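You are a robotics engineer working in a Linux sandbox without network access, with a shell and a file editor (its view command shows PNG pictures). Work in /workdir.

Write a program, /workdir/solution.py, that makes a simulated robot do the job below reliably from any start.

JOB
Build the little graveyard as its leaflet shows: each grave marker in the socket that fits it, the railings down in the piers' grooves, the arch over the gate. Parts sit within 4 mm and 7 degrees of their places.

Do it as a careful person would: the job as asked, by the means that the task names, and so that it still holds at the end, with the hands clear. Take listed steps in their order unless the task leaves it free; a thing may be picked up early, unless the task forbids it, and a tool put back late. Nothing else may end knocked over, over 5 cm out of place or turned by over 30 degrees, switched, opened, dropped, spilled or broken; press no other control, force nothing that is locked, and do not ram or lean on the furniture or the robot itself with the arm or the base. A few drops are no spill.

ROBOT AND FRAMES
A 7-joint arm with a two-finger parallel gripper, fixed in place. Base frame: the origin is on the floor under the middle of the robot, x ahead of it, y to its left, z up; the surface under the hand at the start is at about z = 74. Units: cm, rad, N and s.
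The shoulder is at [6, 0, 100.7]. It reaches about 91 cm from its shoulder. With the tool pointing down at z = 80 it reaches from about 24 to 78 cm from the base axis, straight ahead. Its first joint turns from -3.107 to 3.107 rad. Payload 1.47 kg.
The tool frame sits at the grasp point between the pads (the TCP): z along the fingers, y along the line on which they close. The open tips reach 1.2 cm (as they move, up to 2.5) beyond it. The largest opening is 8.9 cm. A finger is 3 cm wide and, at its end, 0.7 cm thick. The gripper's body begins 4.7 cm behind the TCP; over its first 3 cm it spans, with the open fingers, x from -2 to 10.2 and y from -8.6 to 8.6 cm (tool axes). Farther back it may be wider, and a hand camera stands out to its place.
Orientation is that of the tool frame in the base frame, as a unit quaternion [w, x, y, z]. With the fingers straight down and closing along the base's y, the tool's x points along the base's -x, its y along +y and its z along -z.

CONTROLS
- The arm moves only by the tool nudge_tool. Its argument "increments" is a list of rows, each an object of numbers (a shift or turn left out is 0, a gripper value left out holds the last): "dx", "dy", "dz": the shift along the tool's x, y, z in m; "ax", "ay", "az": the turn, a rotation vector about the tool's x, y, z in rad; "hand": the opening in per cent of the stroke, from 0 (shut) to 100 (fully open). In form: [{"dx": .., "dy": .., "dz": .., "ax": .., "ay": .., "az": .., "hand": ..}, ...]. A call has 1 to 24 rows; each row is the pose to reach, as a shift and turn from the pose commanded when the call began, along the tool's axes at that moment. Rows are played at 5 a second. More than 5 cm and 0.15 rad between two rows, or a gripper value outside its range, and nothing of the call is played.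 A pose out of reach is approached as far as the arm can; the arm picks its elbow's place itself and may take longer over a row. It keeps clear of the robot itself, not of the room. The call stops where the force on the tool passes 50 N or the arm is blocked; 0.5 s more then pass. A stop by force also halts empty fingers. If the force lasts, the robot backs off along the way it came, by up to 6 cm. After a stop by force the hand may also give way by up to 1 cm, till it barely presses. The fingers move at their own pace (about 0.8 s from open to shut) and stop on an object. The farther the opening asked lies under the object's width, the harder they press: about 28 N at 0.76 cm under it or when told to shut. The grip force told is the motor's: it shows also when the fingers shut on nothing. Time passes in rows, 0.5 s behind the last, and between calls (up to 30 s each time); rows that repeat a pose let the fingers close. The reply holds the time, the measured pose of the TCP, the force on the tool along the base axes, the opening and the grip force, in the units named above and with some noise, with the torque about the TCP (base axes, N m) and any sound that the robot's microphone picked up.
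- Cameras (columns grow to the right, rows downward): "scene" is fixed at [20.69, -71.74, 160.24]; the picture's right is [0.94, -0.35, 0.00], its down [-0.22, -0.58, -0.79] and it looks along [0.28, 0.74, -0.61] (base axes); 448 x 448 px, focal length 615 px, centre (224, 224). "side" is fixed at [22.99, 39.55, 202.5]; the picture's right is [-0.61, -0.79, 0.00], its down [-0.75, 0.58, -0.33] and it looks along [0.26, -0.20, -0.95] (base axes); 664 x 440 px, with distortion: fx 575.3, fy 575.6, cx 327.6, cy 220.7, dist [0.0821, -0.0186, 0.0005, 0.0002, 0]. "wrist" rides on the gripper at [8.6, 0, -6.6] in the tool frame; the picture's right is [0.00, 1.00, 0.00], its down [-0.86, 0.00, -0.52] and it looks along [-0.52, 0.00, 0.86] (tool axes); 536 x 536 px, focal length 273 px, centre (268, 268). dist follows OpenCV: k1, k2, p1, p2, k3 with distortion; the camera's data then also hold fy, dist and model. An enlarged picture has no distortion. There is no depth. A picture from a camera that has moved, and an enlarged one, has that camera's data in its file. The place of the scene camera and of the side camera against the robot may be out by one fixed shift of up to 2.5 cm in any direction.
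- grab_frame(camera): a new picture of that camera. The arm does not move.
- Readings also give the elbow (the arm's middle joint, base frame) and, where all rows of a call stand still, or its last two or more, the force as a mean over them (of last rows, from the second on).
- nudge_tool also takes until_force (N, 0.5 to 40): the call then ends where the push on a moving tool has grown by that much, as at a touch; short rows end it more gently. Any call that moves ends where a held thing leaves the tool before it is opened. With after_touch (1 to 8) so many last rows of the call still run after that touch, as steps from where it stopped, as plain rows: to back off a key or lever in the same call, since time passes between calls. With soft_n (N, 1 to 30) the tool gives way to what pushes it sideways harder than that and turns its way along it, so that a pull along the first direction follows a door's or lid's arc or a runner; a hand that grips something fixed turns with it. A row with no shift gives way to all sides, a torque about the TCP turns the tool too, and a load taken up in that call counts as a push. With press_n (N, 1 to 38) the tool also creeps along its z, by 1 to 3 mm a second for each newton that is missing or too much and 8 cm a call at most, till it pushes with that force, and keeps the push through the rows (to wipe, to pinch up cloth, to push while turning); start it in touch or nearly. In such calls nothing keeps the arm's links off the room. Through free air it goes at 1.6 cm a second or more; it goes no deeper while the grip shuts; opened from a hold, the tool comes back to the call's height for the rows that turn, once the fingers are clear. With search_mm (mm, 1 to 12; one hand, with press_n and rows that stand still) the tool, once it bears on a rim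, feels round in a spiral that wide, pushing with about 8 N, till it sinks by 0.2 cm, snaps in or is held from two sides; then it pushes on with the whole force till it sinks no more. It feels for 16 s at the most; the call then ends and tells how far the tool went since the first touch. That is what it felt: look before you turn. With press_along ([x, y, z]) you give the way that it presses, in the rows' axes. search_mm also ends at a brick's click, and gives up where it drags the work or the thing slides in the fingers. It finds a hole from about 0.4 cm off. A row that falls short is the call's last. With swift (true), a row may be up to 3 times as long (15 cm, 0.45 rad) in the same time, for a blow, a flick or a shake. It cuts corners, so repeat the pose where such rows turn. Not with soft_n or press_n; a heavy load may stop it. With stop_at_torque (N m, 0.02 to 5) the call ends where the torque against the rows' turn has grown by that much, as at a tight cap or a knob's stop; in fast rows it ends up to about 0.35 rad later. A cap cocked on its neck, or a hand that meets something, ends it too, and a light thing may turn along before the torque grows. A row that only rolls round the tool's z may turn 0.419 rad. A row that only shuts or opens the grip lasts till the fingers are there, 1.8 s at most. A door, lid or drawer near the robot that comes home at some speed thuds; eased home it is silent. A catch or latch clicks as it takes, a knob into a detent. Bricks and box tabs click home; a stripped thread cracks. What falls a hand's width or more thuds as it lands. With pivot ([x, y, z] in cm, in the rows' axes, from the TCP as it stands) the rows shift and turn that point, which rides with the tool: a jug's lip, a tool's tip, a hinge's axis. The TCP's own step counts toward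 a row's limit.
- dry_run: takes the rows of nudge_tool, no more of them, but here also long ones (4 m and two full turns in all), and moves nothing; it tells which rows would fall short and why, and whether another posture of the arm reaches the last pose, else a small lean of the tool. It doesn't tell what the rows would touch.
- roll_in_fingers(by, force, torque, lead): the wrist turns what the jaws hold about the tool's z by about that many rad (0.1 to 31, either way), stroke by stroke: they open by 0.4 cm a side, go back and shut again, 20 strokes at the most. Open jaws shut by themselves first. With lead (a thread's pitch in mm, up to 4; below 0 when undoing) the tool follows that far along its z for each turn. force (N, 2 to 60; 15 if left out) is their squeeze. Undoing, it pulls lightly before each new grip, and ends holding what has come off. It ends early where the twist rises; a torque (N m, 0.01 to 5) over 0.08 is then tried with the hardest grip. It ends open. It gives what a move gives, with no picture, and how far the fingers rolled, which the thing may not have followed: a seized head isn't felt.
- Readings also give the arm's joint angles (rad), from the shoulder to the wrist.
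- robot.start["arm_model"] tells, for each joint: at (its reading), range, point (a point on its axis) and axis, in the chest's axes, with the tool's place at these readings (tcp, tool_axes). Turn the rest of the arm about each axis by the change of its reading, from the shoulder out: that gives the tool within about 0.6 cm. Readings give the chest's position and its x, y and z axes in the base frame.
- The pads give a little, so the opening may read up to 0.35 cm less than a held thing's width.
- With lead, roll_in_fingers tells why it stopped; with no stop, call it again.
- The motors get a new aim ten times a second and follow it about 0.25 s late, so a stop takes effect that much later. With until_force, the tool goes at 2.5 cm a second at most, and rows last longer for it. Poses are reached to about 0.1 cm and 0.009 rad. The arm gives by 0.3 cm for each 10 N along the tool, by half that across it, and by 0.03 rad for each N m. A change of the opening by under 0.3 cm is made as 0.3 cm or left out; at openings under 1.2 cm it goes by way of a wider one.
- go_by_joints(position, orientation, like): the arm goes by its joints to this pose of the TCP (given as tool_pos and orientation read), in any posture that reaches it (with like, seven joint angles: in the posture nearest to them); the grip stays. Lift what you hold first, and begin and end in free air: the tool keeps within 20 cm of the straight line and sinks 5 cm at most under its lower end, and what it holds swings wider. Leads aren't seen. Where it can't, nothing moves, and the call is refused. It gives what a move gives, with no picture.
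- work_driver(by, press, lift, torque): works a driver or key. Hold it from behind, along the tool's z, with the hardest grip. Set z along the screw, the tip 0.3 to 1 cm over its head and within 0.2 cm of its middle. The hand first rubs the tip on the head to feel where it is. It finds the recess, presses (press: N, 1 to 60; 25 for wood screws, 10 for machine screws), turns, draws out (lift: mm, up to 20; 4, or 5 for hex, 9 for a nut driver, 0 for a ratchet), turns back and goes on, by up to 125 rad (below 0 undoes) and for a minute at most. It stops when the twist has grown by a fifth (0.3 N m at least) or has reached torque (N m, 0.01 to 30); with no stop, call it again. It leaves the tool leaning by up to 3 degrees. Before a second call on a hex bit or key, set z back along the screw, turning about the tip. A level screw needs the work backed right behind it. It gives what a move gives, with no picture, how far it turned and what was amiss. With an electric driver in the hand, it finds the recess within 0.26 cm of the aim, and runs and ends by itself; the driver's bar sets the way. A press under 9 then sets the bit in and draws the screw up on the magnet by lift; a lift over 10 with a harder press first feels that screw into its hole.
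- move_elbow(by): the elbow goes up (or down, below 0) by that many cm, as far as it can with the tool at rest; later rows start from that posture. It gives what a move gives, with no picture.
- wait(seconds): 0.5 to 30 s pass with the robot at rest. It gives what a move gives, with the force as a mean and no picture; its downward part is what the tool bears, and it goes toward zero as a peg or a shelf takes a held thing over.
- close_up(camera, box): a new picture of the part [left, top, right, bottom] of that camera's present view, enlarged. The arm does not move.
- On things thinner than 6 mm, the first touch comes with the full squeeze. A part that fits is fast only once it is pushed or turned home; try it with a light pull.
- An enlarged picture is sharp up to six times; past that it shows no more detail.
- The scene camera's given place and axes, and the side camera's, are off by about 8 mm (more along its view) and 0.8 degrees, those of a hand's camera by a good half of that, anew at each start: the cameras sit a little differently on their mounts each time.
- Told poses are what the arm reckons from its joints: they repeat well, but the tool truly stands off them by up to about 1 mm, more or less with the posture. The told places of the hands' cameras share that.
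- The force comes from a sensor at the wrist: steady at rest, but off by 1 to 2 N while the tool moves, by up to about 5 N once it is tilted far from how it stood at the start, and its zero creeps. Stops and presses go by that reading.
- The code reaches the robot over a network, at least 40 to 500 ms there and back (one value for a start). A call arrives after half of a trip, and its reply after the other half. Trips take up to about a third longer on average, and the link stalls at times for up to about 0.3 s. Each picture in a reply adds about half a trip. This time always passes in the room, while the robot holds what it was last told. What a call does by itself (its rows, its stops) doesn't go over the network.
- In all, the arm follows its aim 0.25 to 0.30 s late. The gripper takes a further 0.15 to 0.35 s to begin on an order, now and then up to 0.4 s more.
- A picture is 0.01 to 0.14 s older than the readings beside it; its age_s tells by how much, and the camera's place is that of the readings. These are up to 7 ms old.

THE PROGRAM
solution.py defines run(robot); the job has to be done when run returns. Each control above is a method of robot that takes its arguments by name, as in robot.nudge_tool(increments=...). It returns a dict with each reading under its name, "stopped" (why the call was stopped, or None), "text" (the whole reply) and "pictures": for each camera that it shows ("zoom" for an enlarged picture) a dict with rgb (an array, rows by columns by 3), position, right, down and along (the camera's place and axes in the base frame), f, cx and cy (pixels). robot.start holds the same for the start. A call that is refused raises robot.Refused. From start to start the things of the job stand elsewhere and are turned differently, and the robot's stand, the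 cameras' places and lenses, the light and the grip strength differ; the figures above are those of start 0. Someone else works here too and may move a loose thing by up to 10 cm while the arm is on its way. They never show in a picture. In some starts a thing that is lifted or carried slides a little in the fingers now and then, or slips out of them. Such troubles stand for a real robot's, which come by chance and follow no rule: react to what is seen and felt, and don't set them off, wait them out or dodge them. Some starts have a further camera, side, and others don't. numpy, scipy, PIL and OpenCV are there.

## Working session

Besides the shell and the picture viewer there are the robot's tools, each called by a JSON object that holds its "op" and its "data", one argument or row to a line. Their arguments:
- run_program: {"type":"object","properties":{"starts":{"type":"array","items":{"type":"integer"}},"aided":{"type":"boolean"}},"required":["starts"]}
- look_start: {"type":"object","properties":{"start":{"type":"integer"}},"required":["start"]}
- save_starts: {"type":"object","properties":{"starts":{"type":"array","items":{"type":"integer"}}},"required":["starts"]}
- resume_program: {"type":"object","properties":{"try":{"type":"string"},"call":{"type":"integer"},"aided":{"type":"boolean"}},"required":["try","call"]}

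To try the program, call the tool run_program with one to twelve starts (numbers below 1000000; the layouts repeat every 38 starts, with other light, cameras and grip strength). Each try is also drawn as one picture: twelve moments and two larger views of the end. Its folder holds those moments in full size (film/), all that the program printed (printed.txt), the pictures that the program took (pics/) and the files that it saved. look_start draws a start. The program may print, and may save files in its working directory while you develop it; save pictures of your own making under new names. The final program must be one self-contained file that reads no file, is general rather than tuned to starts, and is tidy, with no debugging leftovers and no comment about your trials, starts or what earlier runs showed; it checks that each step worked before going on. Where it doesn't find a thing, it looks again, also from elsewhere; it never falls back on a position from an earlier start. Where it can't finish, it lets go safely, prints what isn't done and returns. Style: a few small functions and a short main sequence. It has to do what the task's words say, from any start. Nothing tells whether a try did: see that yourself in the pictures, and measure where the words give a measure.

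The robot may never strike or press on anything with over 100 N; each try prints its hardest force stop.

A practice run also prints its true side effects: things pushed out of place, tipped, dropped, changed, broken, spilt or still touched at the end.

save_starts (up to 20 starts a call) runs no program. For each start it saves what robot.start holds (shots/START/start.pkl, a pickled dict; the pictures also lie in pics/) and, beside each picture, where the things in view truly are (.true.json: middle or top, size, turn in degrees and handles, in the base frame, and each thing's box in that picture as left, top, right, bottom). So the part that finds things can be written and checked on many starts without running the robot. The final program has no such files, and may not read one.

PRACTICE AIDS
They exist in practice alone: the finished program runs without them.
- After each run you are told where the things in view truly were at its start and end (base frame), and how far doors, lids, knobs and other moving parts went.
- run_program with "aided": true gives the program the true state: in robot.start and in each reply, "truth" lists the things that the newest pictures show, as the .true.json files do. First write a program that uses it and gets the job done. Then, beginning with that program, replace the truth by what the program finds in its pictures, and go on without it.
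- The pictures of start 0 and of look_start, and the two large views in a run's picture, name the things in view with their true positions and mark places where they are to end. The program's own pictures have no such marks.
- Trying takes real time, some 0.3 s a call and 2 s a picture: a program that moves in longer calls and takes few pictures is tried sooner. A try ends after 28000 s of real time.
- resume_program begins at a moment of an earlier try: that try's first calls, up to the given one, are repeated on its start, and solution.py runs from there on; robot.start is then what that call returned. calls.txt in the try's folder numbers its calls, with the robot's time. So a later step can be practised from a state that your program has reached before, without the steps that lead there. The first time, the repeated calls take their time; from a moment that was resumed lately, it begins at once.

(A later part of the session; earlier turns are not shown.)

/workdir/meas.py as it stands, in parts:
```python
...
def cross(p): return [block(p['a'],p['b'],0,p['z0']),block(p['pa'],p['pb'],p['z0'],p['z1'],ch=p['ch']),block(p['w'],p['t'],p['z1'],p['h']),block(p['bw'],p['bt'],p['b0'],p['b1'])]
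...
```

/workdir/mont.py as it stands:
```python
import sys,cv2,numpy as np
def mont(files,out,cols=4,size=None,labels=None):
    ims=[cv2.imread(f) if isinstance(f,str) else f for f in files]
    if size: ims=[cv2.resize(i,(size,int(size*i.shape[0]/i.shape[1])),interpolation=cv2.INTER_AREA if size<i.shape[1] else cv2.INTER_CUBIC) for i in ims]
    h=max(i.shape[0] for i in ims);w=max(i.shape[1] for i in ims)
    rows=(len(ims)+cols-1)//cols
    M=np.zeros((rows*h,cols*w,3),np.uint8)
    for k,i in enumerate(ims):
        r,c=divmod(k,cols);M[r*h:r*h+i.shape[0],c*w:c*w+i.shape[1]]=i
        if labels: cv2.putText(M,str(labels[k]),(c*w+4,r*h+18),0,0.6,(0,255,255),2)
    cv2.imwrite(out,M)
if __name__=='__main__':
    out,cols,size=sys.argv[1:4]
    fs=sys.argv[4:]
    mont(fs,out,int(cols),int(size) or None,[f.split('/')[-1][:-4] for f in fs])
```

View /workdir/v/a.png

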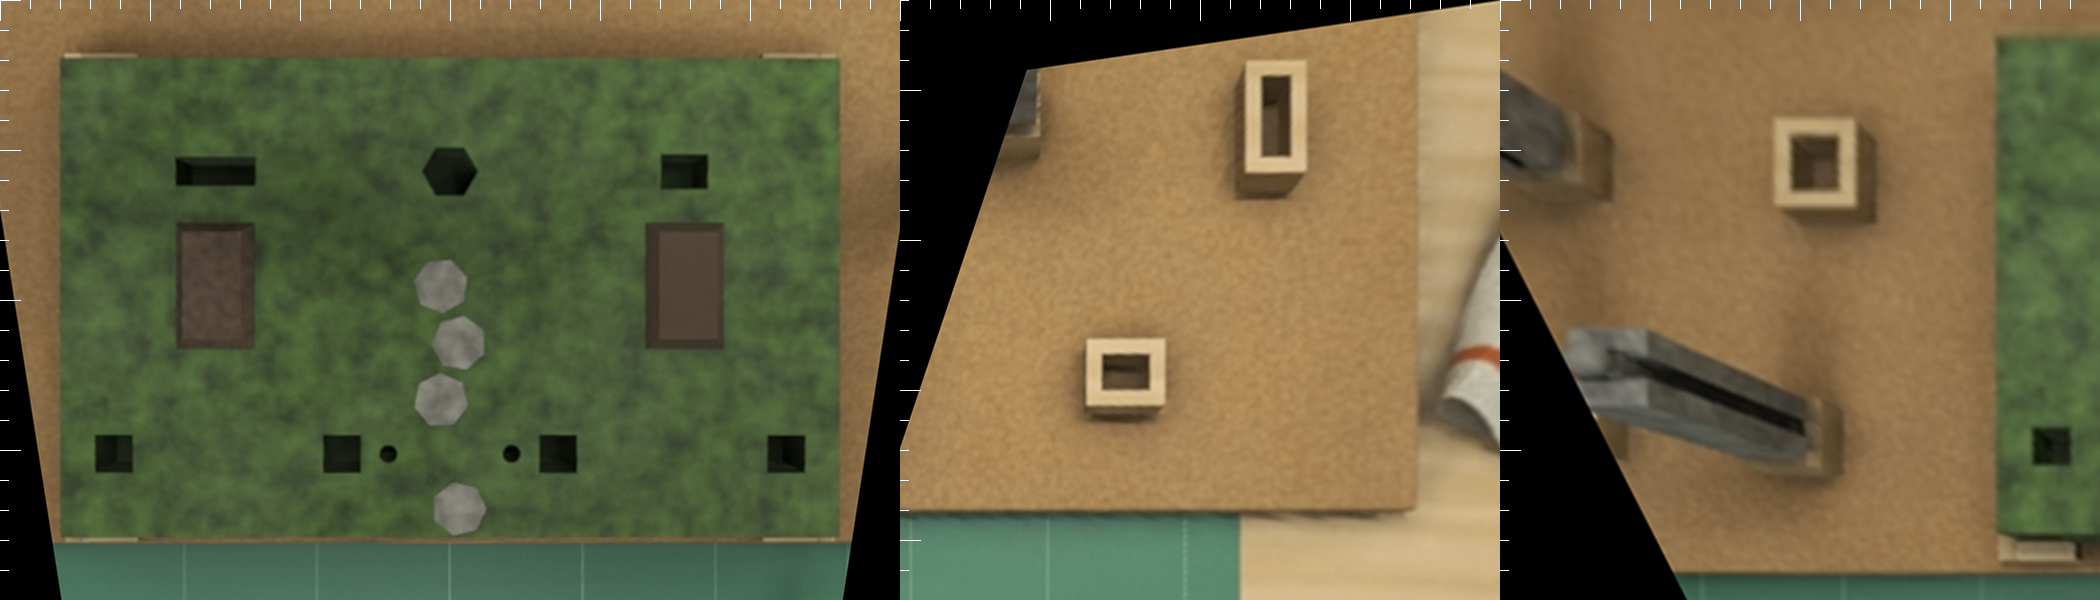

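```bash
mkdir -p /workdir/src; cd /workdir/src; cat > a_geometry.py <<'E'
"""Builds the little graveyard in the order of its leaflet.

Every part is known as a set of convex solids. The wrist camera finds the parts by colour and
outline, and measures them by laying their edges onto those in enlarged pictures. Grasps are
chosen for reach and clearance, and each part is aimed by sight and pushed home by feel.
Lengths are in cm, and a pose is a 4 x 4 matrix.
"""
from dataclasses import dataclass
from functools import lru_cache
from itertools import product

import cv2
import numpy as np
from numpy.linalg import inv, norm
from scipy.spatial import ConvexHull
from scipy.spatial.transform import Rotation


class Trouble(Exception):
    """A step did not work out."""


# ---------------------------------------------------------------- geometry

UP = np.array([0.0, 0.0, 1.0])


def pose(shift=(0, 0, 0), turn=(0, 0, 0)):
    matrix = np.eye(4)
    matrix[:3, :3] = Rotation.from_rotvec(turn).as_matrix()
    matrix[:3, 3] = shift
    return matrix


def upright(x, y, z, yaw=0.0):
    return pose((x, y, z), yaw * UP)


def raised(matrix, height):
    return pose(height * UP) @ matrix


def turn_of(matrix):
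    return Rotation.from_matrix(matrix[:3, :3]).as_rotvec()


def apply(matrix, points):
    return np.asarray(points, float) @ matrix[:3, :3].T + matrix[:3, 3]


def unit(vectors):
    return vectors / np.maximum(norm(vectors, axis=-1, keepdims=True), 1e-9)


def rect(width, depth, x=0.0, y=0.0):
    return np.array([(-1, -1), (1, -1), (1, 1), (-1, 1)]) * (width / 2, depth / 2) + (x, y)


def polygon(radius, corners, x=0.0, y=0.0):
    angles = np.arange(corners) * 2 * np.pi / corners
    return np.c_[x + radius * np.cos(angles), y + radius * np.sin(angles)]


def stack(*levels):
    """The corners of a solid, from pairs of an outline and its height."""
    return np.vstack([np.c_[outline, np.full(len(outline), z)] for outline, z in levels])


def block(width, depth, bottom, top, x=0.0, y=0.0, bevel=0.0):
    outline = rect(width, depth, x, y)
    cap = rect(width - 2 * bevel, depth - 2 * bevel, x, y)
    return stack((outline, bottom), (outline, top - bevel), (cap, top))


def slab(profile, thickness):
    return np.array([(x, side * thickness / 2, z) for x, z in profile for side in (-1, 1)])


def hull_edges(hull):
    """Yields both ends of each edge of a convex solid and the normals of its two faces."""
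    normals = hull.equations[:, :3]
    for face, neighbours in enumerate(hull.neighbors):
        for other in neighbours[neighbours > face]:
            if normals[face] @ normals[other] < 0.9995:
                ends = np.intersect1d(hull.simplices[face], hull.simplices[other])
                yield *hull.points[ends], normals[face], normals[other]


class Shape:
    """Convex solids with points along their edges; marks are outlines drawn at z = 0."""

    def __init__(self, solids, marks=(), step=0.2):
        hulls = [ConvexHull(solid) for solid in solids]
        faces = [np.unique(hull.equations.round(5), axis=0) for hull in hulls]
        self.planes = np.array([np.resize(f, (max(map(len, faces)), 4)) for f in faces])
        self.corners = np.vstack(solids)
        self.centre = (self.corners.min(0) + self.corners.max(0)) / 2
        self.radius = norm(self.corners - self.centre, axis=1).max()
        edges = [edge for hull in hulls for edge in hull_edges(hull)]
        for mark in marks:
            ends = stack((mark, 0))
            edges += [(a, b, UP, -UP) for a, b in zip(ends, np.roll(ends, 1, 0))]
        samples = []
        for a, b, first, second in edges:
            count = max(1, round(norm(b - a) / step))
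            samples += [(a + (b - a) * (i + 0.5) / count, unit(b - a), first, second)
                        for i in range(count)]
        samples = np.array(samples)
        touching = (self.distances(samples[:, 0]) < 0.02).sum(1)
        self.points, self.along, *self.normals = samples[touching <= 1].transpose(1, 0, 2)

    def distances(self, points):
        """How far each point lies outside each solid (at least; below zero inside)."""
        return (self.planes[..., :3] @ points.T + self.planes[..., 3:]).max(1).T

    def hides(self, eye, points):
        outside = (self.planes[..., :3] @ eye + self.planes[..., 3] + 0.01)[..., None]
        rate = self.planes[..., :3] @ (points - eye).T
        crossing = -outside / np.where(abs(rate) < 1e-9, 1e-9, rate)
        enter = np.where(rate < -1e-9, crossing, 0).max(1)
        leave = np.where(rate < -1e-9, 1, crossing).min(1)
        return (enter < np.minimum(leave, 1)).any(0)

    def outline(self, eye):
        """Tells which edge points show from eye: the silhouette and the sharp creases."""
        first, second = [(normal * unit(eye - self.points)).sum(1) for normal in self.normals]
        sharp = (self.normals[0] * self.normals[1]).sum(1) < 0.6
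        shown = ((first > 0) != (second > 0)) | (sharp & (np.minimum(first, second) > 0.1))
        shown[shown] = ~self.hides(eye, self.points[shown])
        return shown


@dataclass(eq=False)
class Thing:
    shape: Shape
    pose: np.ndarray

    @property
    def centre(self):
        return apply(self.pose, self.shape.centre)

    @property
    def corners(self):
        return apply(self.pose, self.shape.corners)

    def hides(self, eye, points):
        rays = unit(points - eye)
        near = norm(np.cross(rays, self.centre - eye), axis=1) < self.shape.radius
        local = inv(self.pose)
        near[near] = self.shape.hides(apply(local, eye), apply(local, points[near]))
        return near

    def gap(self, other):
        """The clearance between two things, counted up to 1 cm."""
        least = 1.0
        for a, b in ((self, other), (other, self)):
            points = apply(inv(b.pose) @ a.pose, a.shape.points)
            low, high = b.shape.corners.min(0) - 1, b.shape.corners.max(0) + 1
            near = points[((points > low) & (points < high)).all(1)]
            least = b.shape.distances(near).min(initial=least)
        return least


E
cat > b_kit.py <<'E'
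# ---------------------------------------------------------------- the kit
# A part's origin lies where it rests once it is built in, with x along its broad side.
# The ground's origin is the middle of its top, with x along the fence and y toward the graves.

PEG = 1.6
BOARD_TOP, TABLE_TOP = -2.2, -3.1
FENCE_Y, GRAVE_Y = -5.2, 4.2
SIDES = (-1, 1)


def peg(outline, length=PEG):
    tip = outline - 0.14 * unit(outline - outline.mean(0))
    return stack((tip, -length), (outline, 0.1 - length), (outline, 0))


def cross_shape():
    return Shape([peg(rect(1.5, 1.1)), block(2.2, 1.6, 0, 0.75, bevel=0.15),
                  block(1.2, 1.0, 0.7, 6.6), block(4.0, 0.9, 4.1, 5.1)])


def obelisk_shape():
    plinth = [(1.5, 0), (1.5, 1.13), (1.3, 1.3)]
    shaft = [(1.12, 1.2), (0.8, 7.05), (0.05, 8.2)]
    return Shape([peg(polygon(0.9, 6))]
                 + [stack(*[(polygon(r, 6), z) for r, z in part]) for part in (plinth, shaft)])


def headstone_shape():
    top = polygon(1.8, 20, 0, 3.4)[:11]
    return Shape([peg(rect(2.6, 0.9)), slab([(-1.8, 0), (1.8, 0), *top], 1.2)])


def pier_shape(height, top):
    cheeks = [block(2.0, 0.71, 0, height, 0, side * 0.645, bevel=0.12) for side in SIDES]
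    return Shape([peg(rect(1.2, 1.2)), block(0.9, 0.8, 0, height - 0.05), top, *cheeks])


def ball(radius, z):
    angles = np.linspace(-1.3, 1.3, 6)
    return stack(*[(polygon(radius * np.cos(a), 10), z + radius * np.sin(a)) for a in angles])


def fence_solids(width, bars, rails):
    low, high = rails
    solids = [block(0.6, 0.5, 0, high + 1.55, side * (width / 2 - 0.3), bevel=0.1)
              for side in SIDES]
    solids += [block(width - 0.6, 0.46, z, z + 0.36) for z in rails]
    for x in bars:
        head = rect(0.5, 0.46, x)
        solids += [block(0.26, 0.46, low + 0.1, high + 1.0, x),
                   stack((head, high + 0.95), (head, high + 1.65), (rect(0.1, 0.1, x), high + 1.88))]
    return solids


def gate_shape():
    pegs = [peg(polygon(0.24, 8, side * 2.05), 1.4) for side in SIDES]
    return Shape(fence_solids(4.7, (-1.025, 0, 1.025), (0.2, 4.6)) + pegs)


def arch_shape():
    rings = [polygon(radius, 18)[:10] * (1, 0.85) + (0, 1.3) for radius in (2.8, 4.4)]
    stones = [slab(np.vstack([ring[i:i + 2] for ring in rings]), 1.4) for i in range(9)]
    feet = [block(2.0, 2.0, 0, 1.3, side * 3.6, bevel=0.12) for side in SIDES]
    wing = np.array([(0, 4.9), (0.8, 5.05), (1.3, 5.3), (1.5, 5.75), (1.3, 6.25), (0.8, 6.4), (0, 5.7)])
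    return Shape(stones + feet + [slab(wing * (side, 1), 0.4) for side in SIDES])


def ground_shape():
    sockets = [rect(1.25, 1.25, side * x, FENCE_Y) for x in (3.6, 11.2) for side in SIDES]
    sockets += [polygon(0.28, 8, side * 2.05, FENCE_Y) for side in SIDES]
    sockets += [rect(2.65, 0.95, -7.8, GRAVE_Y), polygon(0.93, 6, 0, GRAVE_Y),
                rect(1.55, 1.15, 7.8, GRAVE_Y)]
    mounds = [rect(2.6, 4.2, side * 7.8, 0.4) for side in SIDES]
    return Shape([block(26, 16, BOARD_TOP, 0)], sockets + mounds, step=0.3)


@dataclass(eq=False)
class Kind:
    name: str
    shape: Shape
    symmetry: int   # so many turns about z look the same
    places: list    # where it is built in: x, y, z on the ground
    holders: list   # where the board has a holder for it: x, y, yaw
    entries: list   # the heights above its place at which it meets a guide
    grips: list     # the fingers' closing direction, the width there, and the point x, y, z

    @property
    def foot(self):
        return -self.shape.corners[:, 2].min()


ACROSS, LENGTHWISE = np.pi / 2, 0.0
CROSS = Kind("cross", cross_shape(), 2, [(7.8, GRAVE_Y, 0)], [(22.5, -4.5, 0)], [PEG],
             [(ACROSS, 1.0, (0, 0, 4.7)), (LENGTHWISE, 4.0, (0, 0, 4.6))])
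OBELISK = Kind("obelisk", obelisk_shape(), 6, [(0, GRAVE_Y, 0)], [(-19.5, 4.5, np.pi / 6)], [PEG],
               [(ACROSS + k * np.pi / 3, 1.7, (0, 0, 5.0)) for k in range(3)])
HEADSTONE = Kind("headstone", headstone_shape(), 2, [(-7.8, GRAVE_Y, 0)], [(27.5, 4.0, ACROSS)], [PEG],
                 [(ACROSS, 1.2, (0, 0, 3.4)), (LENGTHWISE, 3.6, (0, 0, 2.8))])
TALL_PIER = Kind("tall pier", pier_shape(8.5, block(0.8, 0.8, 8.4, 9.3, bevel=0.15)), 2,
                 [(side * 3.6, FENCE_Y, 0) for side in SIDES], [(-28.5, 5, ACROSS), (18.5, 4.5, 0)], [PEG],
                 [(ACROSS, 2.0, (0, 0, 6.8)), (LENGTHWISE, 2.0, (0, 0, 6.8))])
SHORT_PIER = Kind("short pier", pier_shape(5.8, ball(0.48, 6.2)), 2,
                  [(side * 11.2, FENCE_Y, 0) for side in SIDES], [(-28, -4, ACROSS), (-20.5, -4.5, 0)], [PEG],
                  [(ACROSS, 2.0, (0, 0, 4.3)), (LENGTHWISE, 2.0, (0, 0, 4.3))])
RAILING = Kind("railing", Shape(fence_solids(6.5, np.arange(-2, 3) * 0.98, (0.3, 3.6))), 2,
               [(side * 7.4, FENCE_Y, 0) for side in SIDES], [(-21.5, 13.5, 0), (-9.5, 13.5, 0)], [8.5, 5.8],
               [(ACROSS, 0.5, (x, 0, 3.9)) for x in (0, -0.6, 0.6)])
GATE = Kind("gate", gate_shape(), 2, [(0, FENCE_Y, 0)], [(1.5, 13.5, 0)], [8.8, 1.4],
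            [(ACROSS, 0.5, (0, 0, 4.9))])
ARCH = Kind("arch", arch_shape(), 2, [(0, FENCE_Y, 8.5)], [], [0.8],
            [(ACROSS, 1.4, (x, 0, z)) for x, z in ((0, 4.4), (-1.4, 4.2), (1.4, 4.2))])
STEPS = [(CROSS, OBELISK, HEADSTONE), (TALL_PIER,), (SHORT_PIER,), (RAILING,), (GATE,), (ARCH,)]
KINDS = [kind for step in STEPS for kind in step]


def holder_solid(kind, x, y, yaw):
    foot = kind.shape.corners[kind.shape.corners[:, 2] < 0.5 - kind.foot]
    width, depth, _ = np.ptp(foot, axis=0) + 1.1
    return apply(upright(x, y, BOARD_TOP, yaw), block(width, depth, 0, 1.2))


GROUND = ground_shape()
BOARD = Shape([block(66, 30, TABLE_TOP, BOARD_TOP, 0, 6)]
              + [holder_solid(kind, *holder) for kind in KINDS for holder in kind.holders], step=0.5)
LEAFLET = Shape([stack((rect(42, 19.5, 0, 33), TABLE_TOP), (rect(42, 5, 0, 40.3), 23.7))], step=0.5)


@dataclass(eq=False)
class Part(Thing):
    kind: Kind
    built: bool = False


E
cat > c_hand.py <<'E'
# ---------------------------------------------------------------- the hand and its reach

STROKE = 8.9
SHOULDER = np.array([6.0, 0.0, 100.7])
DOWN = pose(turn=(0, np.pi, 0))


def tip_reach(opening):
    """How far the fingertips reach beyond the TCP."""
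    return np.sqrt(5.5 ** 2 - (opening / 2 - 0.9) ** 2) - 3.0


@lru_cache(None)
def hand_shape(opening):
    solids = [stack((rect(4.4, 9.8), -4.7), (rect(7.6, 9.8), -14)), block(8, 8, -26, -14),
              block(2.4, 3.4, -12.8, -8.2, -4.7), block(3.8, 2.8, -10, -6.7, 9.2)]
    tip = tip_reach(opening)
    for side in SIDES:
        def layer(thickness, back):
            return rect(3.0, thickness, 0, side * (opening + thickness) / 2), tip - back
        solids += [stack(layer(0.7, 0), layer(0.7, 4)), stack(layer(1.2, 1.6), layer(1.2, 4)),
                   stack(layer(1.8, 3.9), layer(4.2, 6.4), layer(4.2, 8))]
    return Shape(solids, step=0.4)


def hand_at(tool, opening):
    return Thing(hand_shape(round(opening, 1)), tool)


def bearing(point):
    return np.arctan2(point[1] - SHOULDER[1], point[0] - SHOULDER[0])


def tool_pose(point, lean=(0, 0, 0), roll=0.0):
    """A tool pose by its lean from straight down and its roll, which is about the last joint's angle."""
    return pose(point, lean) @ pose(turn=(bearing(point) - roll - np.pi) * UP) @ DOWN


def lean_and_roll(tool):
    lean = unit(np.cross(-UP, tool[:3, 2])) * np.arccos(np.clip(-tool[2, 2], -1, 1))
    x, y, _ = apply(pose(turn=-lean), tool[:3, 0])
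    return lean, (bearing(tool[:3, 3]) - np.arctan2(y, x) + np.pi) % (2 * np.pi) - np.pi


def spare_reach(tool):
    """By how much the arm could still stretch at this pose."""
    wrist = tool[:3, 3] - 24.7 * tool[:3, 2] - SHOULDER
    axial = wrist @ tool[:3, 2]
    return 64.9 - np.hypot(axial, norm(wrist - axial * tool[:3, 2]) - 7.6)


def reachable(tool):
    return spare_reach(tool) > 0.7 and abs(lean_and_roll(tool)[1]) < 2.75


def overhead(tool, height):
    """The pose at that height above tool, drawn toward the shoulder as far as the reach asks."""
    tool = raised(tool, max(0.0, height - tool[2, 3]))
    while spare_reach(tool) < 1.5:
        tool = pose(0.5 * unit((SHOULDER - tool[:3, 3]) * (1, 1, 0))) @ tool
    return tool


def path(start, goal, step):
    """Poses on the straight way to goal, turning the way round that the wrist allows."""
    ends = [np.r_[tool[:3, 3], np.hstack(lean_and_roll(tool))] for tool in (start, goal)]
    way = ends[1] - ends[0]
    turn = norm(way[3:6]) + abs(way[6]) + norm(way[:2]) / 25
    count = int(max(norm(way[:3]) / step, turn / 0.13)) + 1
    return [tool_pose(at[:3], at[3:6], at[6]) for at in np.linspace(*ends, count + 1)[1:]]


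E
cat > d_picture.py <<'E'
# ---------------------------------------------------------------- pictures

def camera_pose(data):
    axes = Rotation.from_matrix(np.c_[data["right"], data["down"], data["along"]])
    return pose(data["position"], axes.as_rotvec())


def sample(image, pixels, how=cv2.INTER_LINEAR):
    """The image's values at rows by columns of pixel positions."""
    return cv2.remap(image, pixels.astype(np.float32), None, how)


class Picture:
    """A picture of the wrist camera; arm.lens corrects the camera's told pose."""

    def __init__(self, data, arm):
        self.arm, self.told, self.focal = arm, camera_pose(data), data["f"]
        self.middle = np.array([data["cx"], data["cy"]]) - 0.5
        self.tool = self.told @ inv(arm.mount)
        self.hand = hand_at(self.tool, arm.opening)
        self.rgb = cv2.GaussianBlur(data["rgb"].astype(np.float32), (0, 0), 0.8)
        tone = (self.rgb / self.rgb.mean()) ** 0.7
        dx, dy = [cv2.Sobel(tone, -1, i, 1 - i, scale=1 / 8) for i in (1, 0)]
        self.slopes = np.dstack([(dx * dx - dy * dy).sum(2), 2 * (dx * dy).sum(2)])
        self.grain = np.sqrt(np.median(norm(self.slopes, axis=2)))

    @property
    def pose(self):
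        return self.told @ self.arm.lens

    def project(self, points):
        local = apply(inv(self.pose), points)
        return local[..., :2] / np.maximum(local[..., 2:], 1e-3) * self.focal + self.middle

    def rays(self, pixels):
        return np.c_[(pixels - self.middle) / self.focal, np.ones(len(pixels))] @ self.pose[:3, :3].T

    def shows(self, points, others=()):
        """Tells which points lie in the picture and are hidden neither by the hand nor by others."""
        pixels = self.project(points)
        shown = ((pixels > 4) & (pixels < np.array(self.rgb.shape[1::-1]) - 5)).all(1)
        for thing in (self.hand, *others):
            shown[shown] = ~thing.hides(self.pose[:3, 3], points[shown])
        return shown

    def outline(self, thing, others=()):
        """The thing's edge points that show here, and the edges' directions in the picture."""
        shape = thing.shape
        shown = shape.outline(apply(inv(thing.pose), self.pose[:3, 3]))
        points, ahead = [apply(thing.pose, (shape.points + k * shape.along)[shown]) for k in (0, 0.01)]
        shown = self.shows(points, [other for other in others if other is not thing])
        return points[shown], unit(self.project(ahead[shown]) - self.project(points[shown]))

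    def match(self, thing, others, reach):
        """Looks for an edge within reach of each point of the thing's outline.

        Returns the points, the normals of the planes through the camera and the edges found,
        how clear those edges are, and the size of a pixel at each point.
        """
        points, tangents = self.outline(thing, others)
        if not len(points):
            return points, points, np.zeros(0), np.zeros(0)
        pixel = (points - self.pose[:3, 3]) @ self.pose[:3, 2] / self.focal
        span = max(2.0, reach / pixel.mean())
        steps = np.arange(-int(span) - 1, int(span) + 1.1, 0.5)
        pixels, normals = self.project(points), tangents[:, ::-1] * (1, -1)
        slopes = sample(self.slopes, pixels[:, None] + steps[:, None] * normals[:, None], cv2.INTER_CUBIC)
        strength = np.sqrt(np.maximum((slopes * doubled(normals)[:, None]).sum(2), 0))
        before, middle, after = strength[:, :-2], strength[:, 1:-1], strength[:, 2:]
        merit = np.sqrt(middle) * np.exp(-(steps[1:-1] / span) ** 2) * (middle >= np.maximum(before, after))
        best = np.arange(len(points)), merit.argmax(1)
        bend = np.minimum(before + after - 2 * middle, -1e-9)[best]
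        offset = steps[1:-1][best[1]] + np.clip((before - after)[best] / bend / 4, -0.5, 0.5)
        found = pixels + offset[:, None] * normals
        clear = np.clip(middle[best] * (merit[best] > 0) / self.grain / 2 - 0.75, 0, 1)
        return points, unit(np.cross(self.rays(found), self.rays(found + tangents))), clear, pixel


def doubled(normals):
    """Directions at twice their angle, so that an edge and its reverse are the same."""
    x, y = normals[..., 0], normals[..., 1]
    return np.stack([x * x - y * y, 2 * x * y], -1)


def lever_rows(frame, points, planes):
    """How the points' distances from their planes change as frame shifts and turns."""
    return np.c_[planes, np.cross(points - frame[:3, 3], planes)] @ np.kron(np.eye(2), frame[:3, :3])


def fit(thing, pictures, others, spread, reach=0.3, frame=None, lens_spread=(1e-5,) * 6):
    """Moves the thing, and with lens_spread the camera, till its edges lie on the pictures' edges.

    spread tells how far it may shift along and turn about the axes of frame.
    Returns the share of its outline that was found.
    """
    arm = pictures[0].arm
    frame = pose(thing.centre) if frame is None else frame
    relative, lens = inv(frame) @ thing.pose, arm.lens
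    stiffness = np.diag(1 / np.square([*spread, *lens_spread]))
    change = np.zeros(12)
    for span in np.geomspace(reach, 0.05, 7):
        rows, misses, clear, pixel = [], [], [], []
        for picture in pictures:
            points, planes, clearness, size = picture.match(thing, others, span)
            rows += [np.c_[lever_rows(frame, points, planes), -lever_rows(picture.pose, points, planes)]]
            misses += [((points - picture.pose[:3, 3]) * planes).sum(1)]
            clear, pixel = clear + [clearness], pixel + [size]
        rows, misses, clear, pixel = map(np.concatenate, (rows, misses, clear, pixel))
        noise, step = np.maximum(span / 3, 0.6 * pixel), np.zeros(12)
        for _ in range(4):
            weighted = rows.T * clear / (noise ** 2 + (misses + rows @ step) ** 2) / 4
            step = -np.linalg.solve(weighted @ rows + stiffness, weighted @ misses + stiffness @ change)
        change += step
        thing.pose = frame @ pose(change[:3], change[3:6]) @ relative
        arm.lens = lens @ pose(change[6:9], change[9:])
    return (clear * (abs(misses + rows @ step) < np.maximum(0.04, pixel))).sum() / max(len(clear), 40)


def scan(thing, pictures, others, frame, moves, blur):
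    """Gives the thing that one of the moves (poses in frame) which best lays its outline on edges."""
    moves = frame @ moves @ inv(frame)
    scores, count = np.zeros(len(moves)), 0
    for picture in pictures:
        points, tangents = picture.outline(thing, others)
        if len(points) < 10:
            continue
        every = 1 + len(points) // 120
        points, tangents = points[::every], tangents[::every]
        edges = picture.slopes / (norm(picture.slopes, axis=2, keepdims=True) + (4 * picture.grain) ** 2)
        pixels = max(0.5, blur * picture.focal / norm(thing.centre - picture.pose[:3, 3]))
        edges = cv2.GaussianBlur(edges.astype(np.float32), (0, 0), pixels)
        moved = points @ moves[:, :3, :3].transpose(0, 2, 1) + moves[:, None, :3, 3]
        scores -= (sample(edges, picture.project(moved)) * doubled(tangents)).sum((1, 2))
        count += len(points)
    thing.pose = moves[scores.argmax()] @ thing.pose
    return scores.max() / max(count, 60)


def grid(**spans):
    """All poses made of the given shifts x, y, z and turns a, b, c, each as a limit and a step."""
    axes = [np.arange(-round(spans[k][0] / spans[k][1]), round(spans[k][0] / spans[k][1]) + 1) * spans[k][1]
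            if k in spans else [0.0] for k in "xyzabc"]
    moves = np.array(list(product(*axes)))
    matrices = np.tile(np.eye(4), (len(moves), 1, 1))
    matrices[:, :3, :3], matrices[:, :3, 3] = Rotation.from_rotvec(moves[:, 3:]).as_matrix(), moves[:, :3]
    return matrices


E
cat > e_arm.py <<'E'
# ---------------------------------------------------------------- the arm

class Arm:
    def __init__(self, robot):
        self.robot, self.lens = robot, np.eye(4)
        self.read(robot.start)
        self.mount = inv(self.pose) @ camera_pose(robot.start["pictures"]["wrist"])

    def read(self, reply):
        w, x, y, z = reply["orientation"]
        self.pose = pose(reply["tool_pos"], Rotation.from_quat([x, y, z, w]).as_rotvec())
        self.opening, self.force = max(0.0, reply["width"]), np.array(reply["wrist_force"])
        self.joints = reply["joint angles"]
        return reply

    def rows(self, poses, **more):
        moves = [inv(self.pose) @ goal for goal in poses]
        return [dict(zip(("dx", "dy", "dz", "ax", "ay", "az"), map(float, (*m[:3, 3] / 100, *turn_of(m)))), **more)
                for m in moves]

    def nudge(self, poses, **options):
        return self.read(self.robot.nudge_tool(increments=self.rows(poses), **options))

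    def move(self, *goals, step=3.5):
        """Goes through the goals in free air."""
        poses = [p for a, b in zip((self.pose, *goals), goals) for p in path(a, b, step)]
        poses += poses[-1:] * 2
        for first in range(0, len(poses), 22):
            stopped = self.nudge(poses[first:first + 22])["stopped"]
            if stopped:
                raise Trouble(f"a move was stopped: {stopped}")
        if norm(self.pose[:3, 3] - goals[-1][:3, 3]) > 0.6:
            raise Trouble("a move fell short")

    def settle(self, goal):
        """Goes to a pose close by as exactly as the joints allow."""
        for _ in range(4):
            self.move(goal, step=1.0)
            if norm((self.pose - goal)[:2, 3]) < 0.035:
                return

    def feel(self, goal, force=4.0, step=0.4):
        """Goes toward goal till something pushes back; tells whether it did."""
        poses = path(self.pose, goal, max(step, norm((goal - self.pose)[:3, 3]) / 22))
        return bool(self.nudge(poses, until_force=force)["stopped"])

    def grip(self, opening):
        hand = float(np.clip(100 * opening / STROKE, 0, 100))
        self.read(self.robot.nudge_tool(increments=self.rows([self.pose] * 4, hand=hand)))

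    def unwind(self, goal):
        """Goes to a pose in free air with the elbow straight up."""
        x, y, z, w = map(float, Rotation.from_matrix(goal[:3, :3]).as_quat())
        like = [float(bearing(goal[:3, 3])), 0, 0, 1.9, 0, 1.2, float(lean_and_roll(goal)[1])]
        try:
            self.read(self.robot.go_by_joints(position=goal[:3, 3].tolist(), orientation=[w, x, y, z], like=like))
        except self.robot.Refused:
            pass
        self.move(goal)

    def can_follow(self, *goals):
        poses = [p for a, b in zip((self.pose, *goals), goals) for p in path(a, b, 99)[::-1][::8][::-1]]
        try:
            return "would fall short" not in self.robot.dry_run(increments=self.rows(poses))
        except self.robot.Refused:
            return True

    def look(self, points=None, margin=1.0):
        """A picture of the wrist camera, enlarged to show the points with a margin."""
        box = [48, 0, 488, 440]
        if points is not None:
            local = apply(inv(self.pose @ self.mount @ self.lens), points)
            pixels = np.clip(local[:, :2] / np.maximum(local[:, 2:], 1) * 273 + 268, 0, 536)
            size = int(np.clip(np.ptp(pixels, axis=0).max() + 2 * margin * 273 / local[:, 2].mean(), 90, 500))
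            left, top = np.clip((pixels.min(0) + pixels.max(0) - size) / 2, 0, 536 - size).astype(int).tolist()
            box = [left, top, left + size, top + size]
        return Picture(self.robot.close_up(camera="wrist", box=box)["pictures"]["zoom"], self)


E
cd ..; cat > build.sh <<'E'
#!/bin/bash
# usage: build.sh [tail files]   -> solution.py ; core.py is always the clean program
cd /workdir; cat src/[a-z]_*.py > core.py; cat core.py "$@" > solution.py
E
chmod +x build.sh; ./build.sh; cat > t1.py <<'E'
import time;t=time.time()
from core import *
print('import',time.time()-t)
import pickle
from mont import mont
class FakeArm: pass
L=pickle.load(open('runs/006_start0/log.pkl','rb'))
st=pickle.load(open('shots/0/start.pkl','rb'))
class R: start=st
arm=Arm(R)
pics=[Picture(l['pic'],arm) for l in L]
g=Thing(GROUND,upright(55.8,17,77.1,-np.pi/2))
t=time.time()
print(fit(g,pics[:7],[],(1,1,.3,.001,.001,.05),.8,lens_spread=(.5,.5,.5,.01,.01,.01)),time.time()-t,g.pose[:3,3],turn_of(g.pose),arm.lens[:3,3],turn_of(arm.lens))
for k,q,vs in [(SHORT_PIER,[51.3,37.5,74.9,-90],[17,18,19]),(TALL_PIER,[60.3,-1.5,74.9,-90],[32,33,34]),(RAILING,[69.3,26.5,74.9,-90],[20,21,22]),(GATE,[69.3,15.5,74.9,-90],[23,24,25]),(OBELISK,[73.1,14.2,74.9,-176],[26,27,28]),(HEADSTONE,[70.4,-12.2,74.9,-37],[35,36,37]),(CROSS,[39.6,6.1,74,171],[38,39,40]),(ARCH,[73.1,4.4,74.9,-152],[29,30,31])]:
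  for vv in [vs]+[[v] for v in vs]:
    p=Part(k.shape,upright(q[0],q[1],q[2]+.1+k.foot,np.radians(q[3])),k); t=time.time()
    oth=[Thing(BOARD,g.pose)]
    sc=scan(p,[pics[v] for v in vv],oth,pose(p.centre),grid(x=(.6,.1),y=(.6,.1),c=(.1,.05)),.06)
    s=fit(p,[pics[v] for v in vv],oth,(.3,.3,.1,.005,.005,.1),.15)
    print(k.name,len(k.shape.points),vv,round(sc,2),round(s,2),(p.pose[:3,3]-q[:3]-k.foot*UP).round(2),np.degrees(turn_of(p.pose)).round(1),round(time.time()-t,2))
E
python3 t1.py
```

```text
import 0.478224515914917
0.0 0.033615827560424805 [55.8 17.  77.1] [ 0.          0.         -1.57079633] [0. 0. 0.] [0. 0. 0.]
short pier 560 [17, 18, 19] 0.0 0.0 [-0.6 -0.6  0.1] [ -0.   -0.  -95.7] 0.02
short pier 560 [17] 0.0 0.0 [-0.6 -0.6  0.1] [ -0.   -0.  -95.7] 0.01
short pier 560 [18] 0.0 0.0 [-0.6 -0.6  0.1] [ -0.   -0.  -95.7] 0.01
short pier 560 [19] 0.0 0.0 [-0.6 -0.6  0.1] [ -0.   -0.  -95.7] 0.01
tall pier 602 [32, 33, 34] 0.0 0.0 [-0.6 -0.6  0.1] [ -0.   -0.  -95.7] 0.01
tall pier 602 [32] 0.0 0.0 [-0.6 -0.6  0.1] [ -0.   -0.  -95.7] 0.01
tall pier 602 [33] 0.0 0.0 [-0.6 -0.6  0.1] [ -0.   -0.  -95.7] 0.01
tall pier 602 [34] 0.0 0.0 [-0.6 -0.6  0.1] [ -0.   -0.  -95.7] 0.01
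railing 952 [20, 21, 22] 0.0 0.0 [-0.6 -0.6  0.1] [ -0.   -0.  -95.7] 0.02
railing 952 [20] 0.0 0.0 [-0.6 -0.6  0.1] [ -0.   -0.  -95.7] 0.01
railing 952 [21] 0.0 0.0 [-0.6 -0.6  0.1] [ -0.   -0.  -95.7] 0.01
railing 952 [22] 0.0 0.0 [-0.6 -0.6  0.1] [ -0.   -0.  -95.7] 0.01
gate 912 [23, 24, 25] 0.0 0.0 [-0.6 -0.6  0.1] [ -0.   -0.  -95.7] 0.03
gate 912 [23] 0.0 0.0 [-0.6 -0.6  0.1] [ -0.   -0.  -95.7] 0.01
gate 912 [24] 0.0 0.0 [-0.6 -0.6  0.1] [ -0.   -0.  -95.7] 0.01
gate 912 [25] 0.0 0.0 [-0.6 -0.6  0.1] [ -0.   -0.  -95.7] 0.01
obelisk 512 [26, 27, 28] 0.0 0.0 [-0.6 -0.6  0.1] [  0.    0.  178.3] 0.01
obelisk 512 [26] 0.0 0.0 [-0.6 -0.6  0.1] [  0.    0.  178.3] 0.01
obelisk 512 [27] 0.0 0.0 [-0.6 -0.6  0.1] [  0.    0.  178.3] 0.01
obelisk 512 [28] 0.0 0.0 [-0.6 -0.6  0.1] [  0.    0.  178.3] 0.01
headstone 344 [35, 36, 37] 0.0 0.0 [-0.6 -0.6  0.1] [  0.    0.  -42.7] 0.01
headstone 344 [35] 0.0 0.0 [-0.6 -0.6  0.1] [  0.    0.  -42.7] 0.0
headstone 344 [36] 0.0 0.0 [-0.6 -0.6  0.1] [  0.    0.  -42.7] 0.01
headstone 344 [37] 0.0 0.0 [-0.6 -0.6  0.1] [  0.    0.  -42.7] 0.0
cross 440 [38, 39, 40] 0.0 0.0 [-0.6 -0.6  0.1] [  0.    0.  165.3] 0.01
cross 440 [38] 0.0 0.0 [-0.6 -0.6  0.1] [  0.    0.  165.3] 0.01
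cross 440 [39] 0.0 0.0 [-0.6 -0.6  0.1] [  0.    0.  165.3] 0.01
cross 440 [40] 0.0 0.0 [-0.6 -0.6  0.1] [  0.    0.  165.3] 0.01
arch 590 [29, 30, 31] 0.0 0.0 [-0.6 -0.6  0.1] [  -0.    -0.  -157.7] 0.02
arch 590 [29] 0.0 0.0 [-0.6 -0.6  0.1] [  -0.    -0.  -157.7] 0.01
arch 590 [30] 0.0 0.0 [-0.6 -0.6  0.1] [  -0.    -0.  -157.7] 0.01
arch 590 [31] 0.0 0.0 [-0.6 -0.6  0.1] [  -0.    -0.  -157.7] 0.01
```

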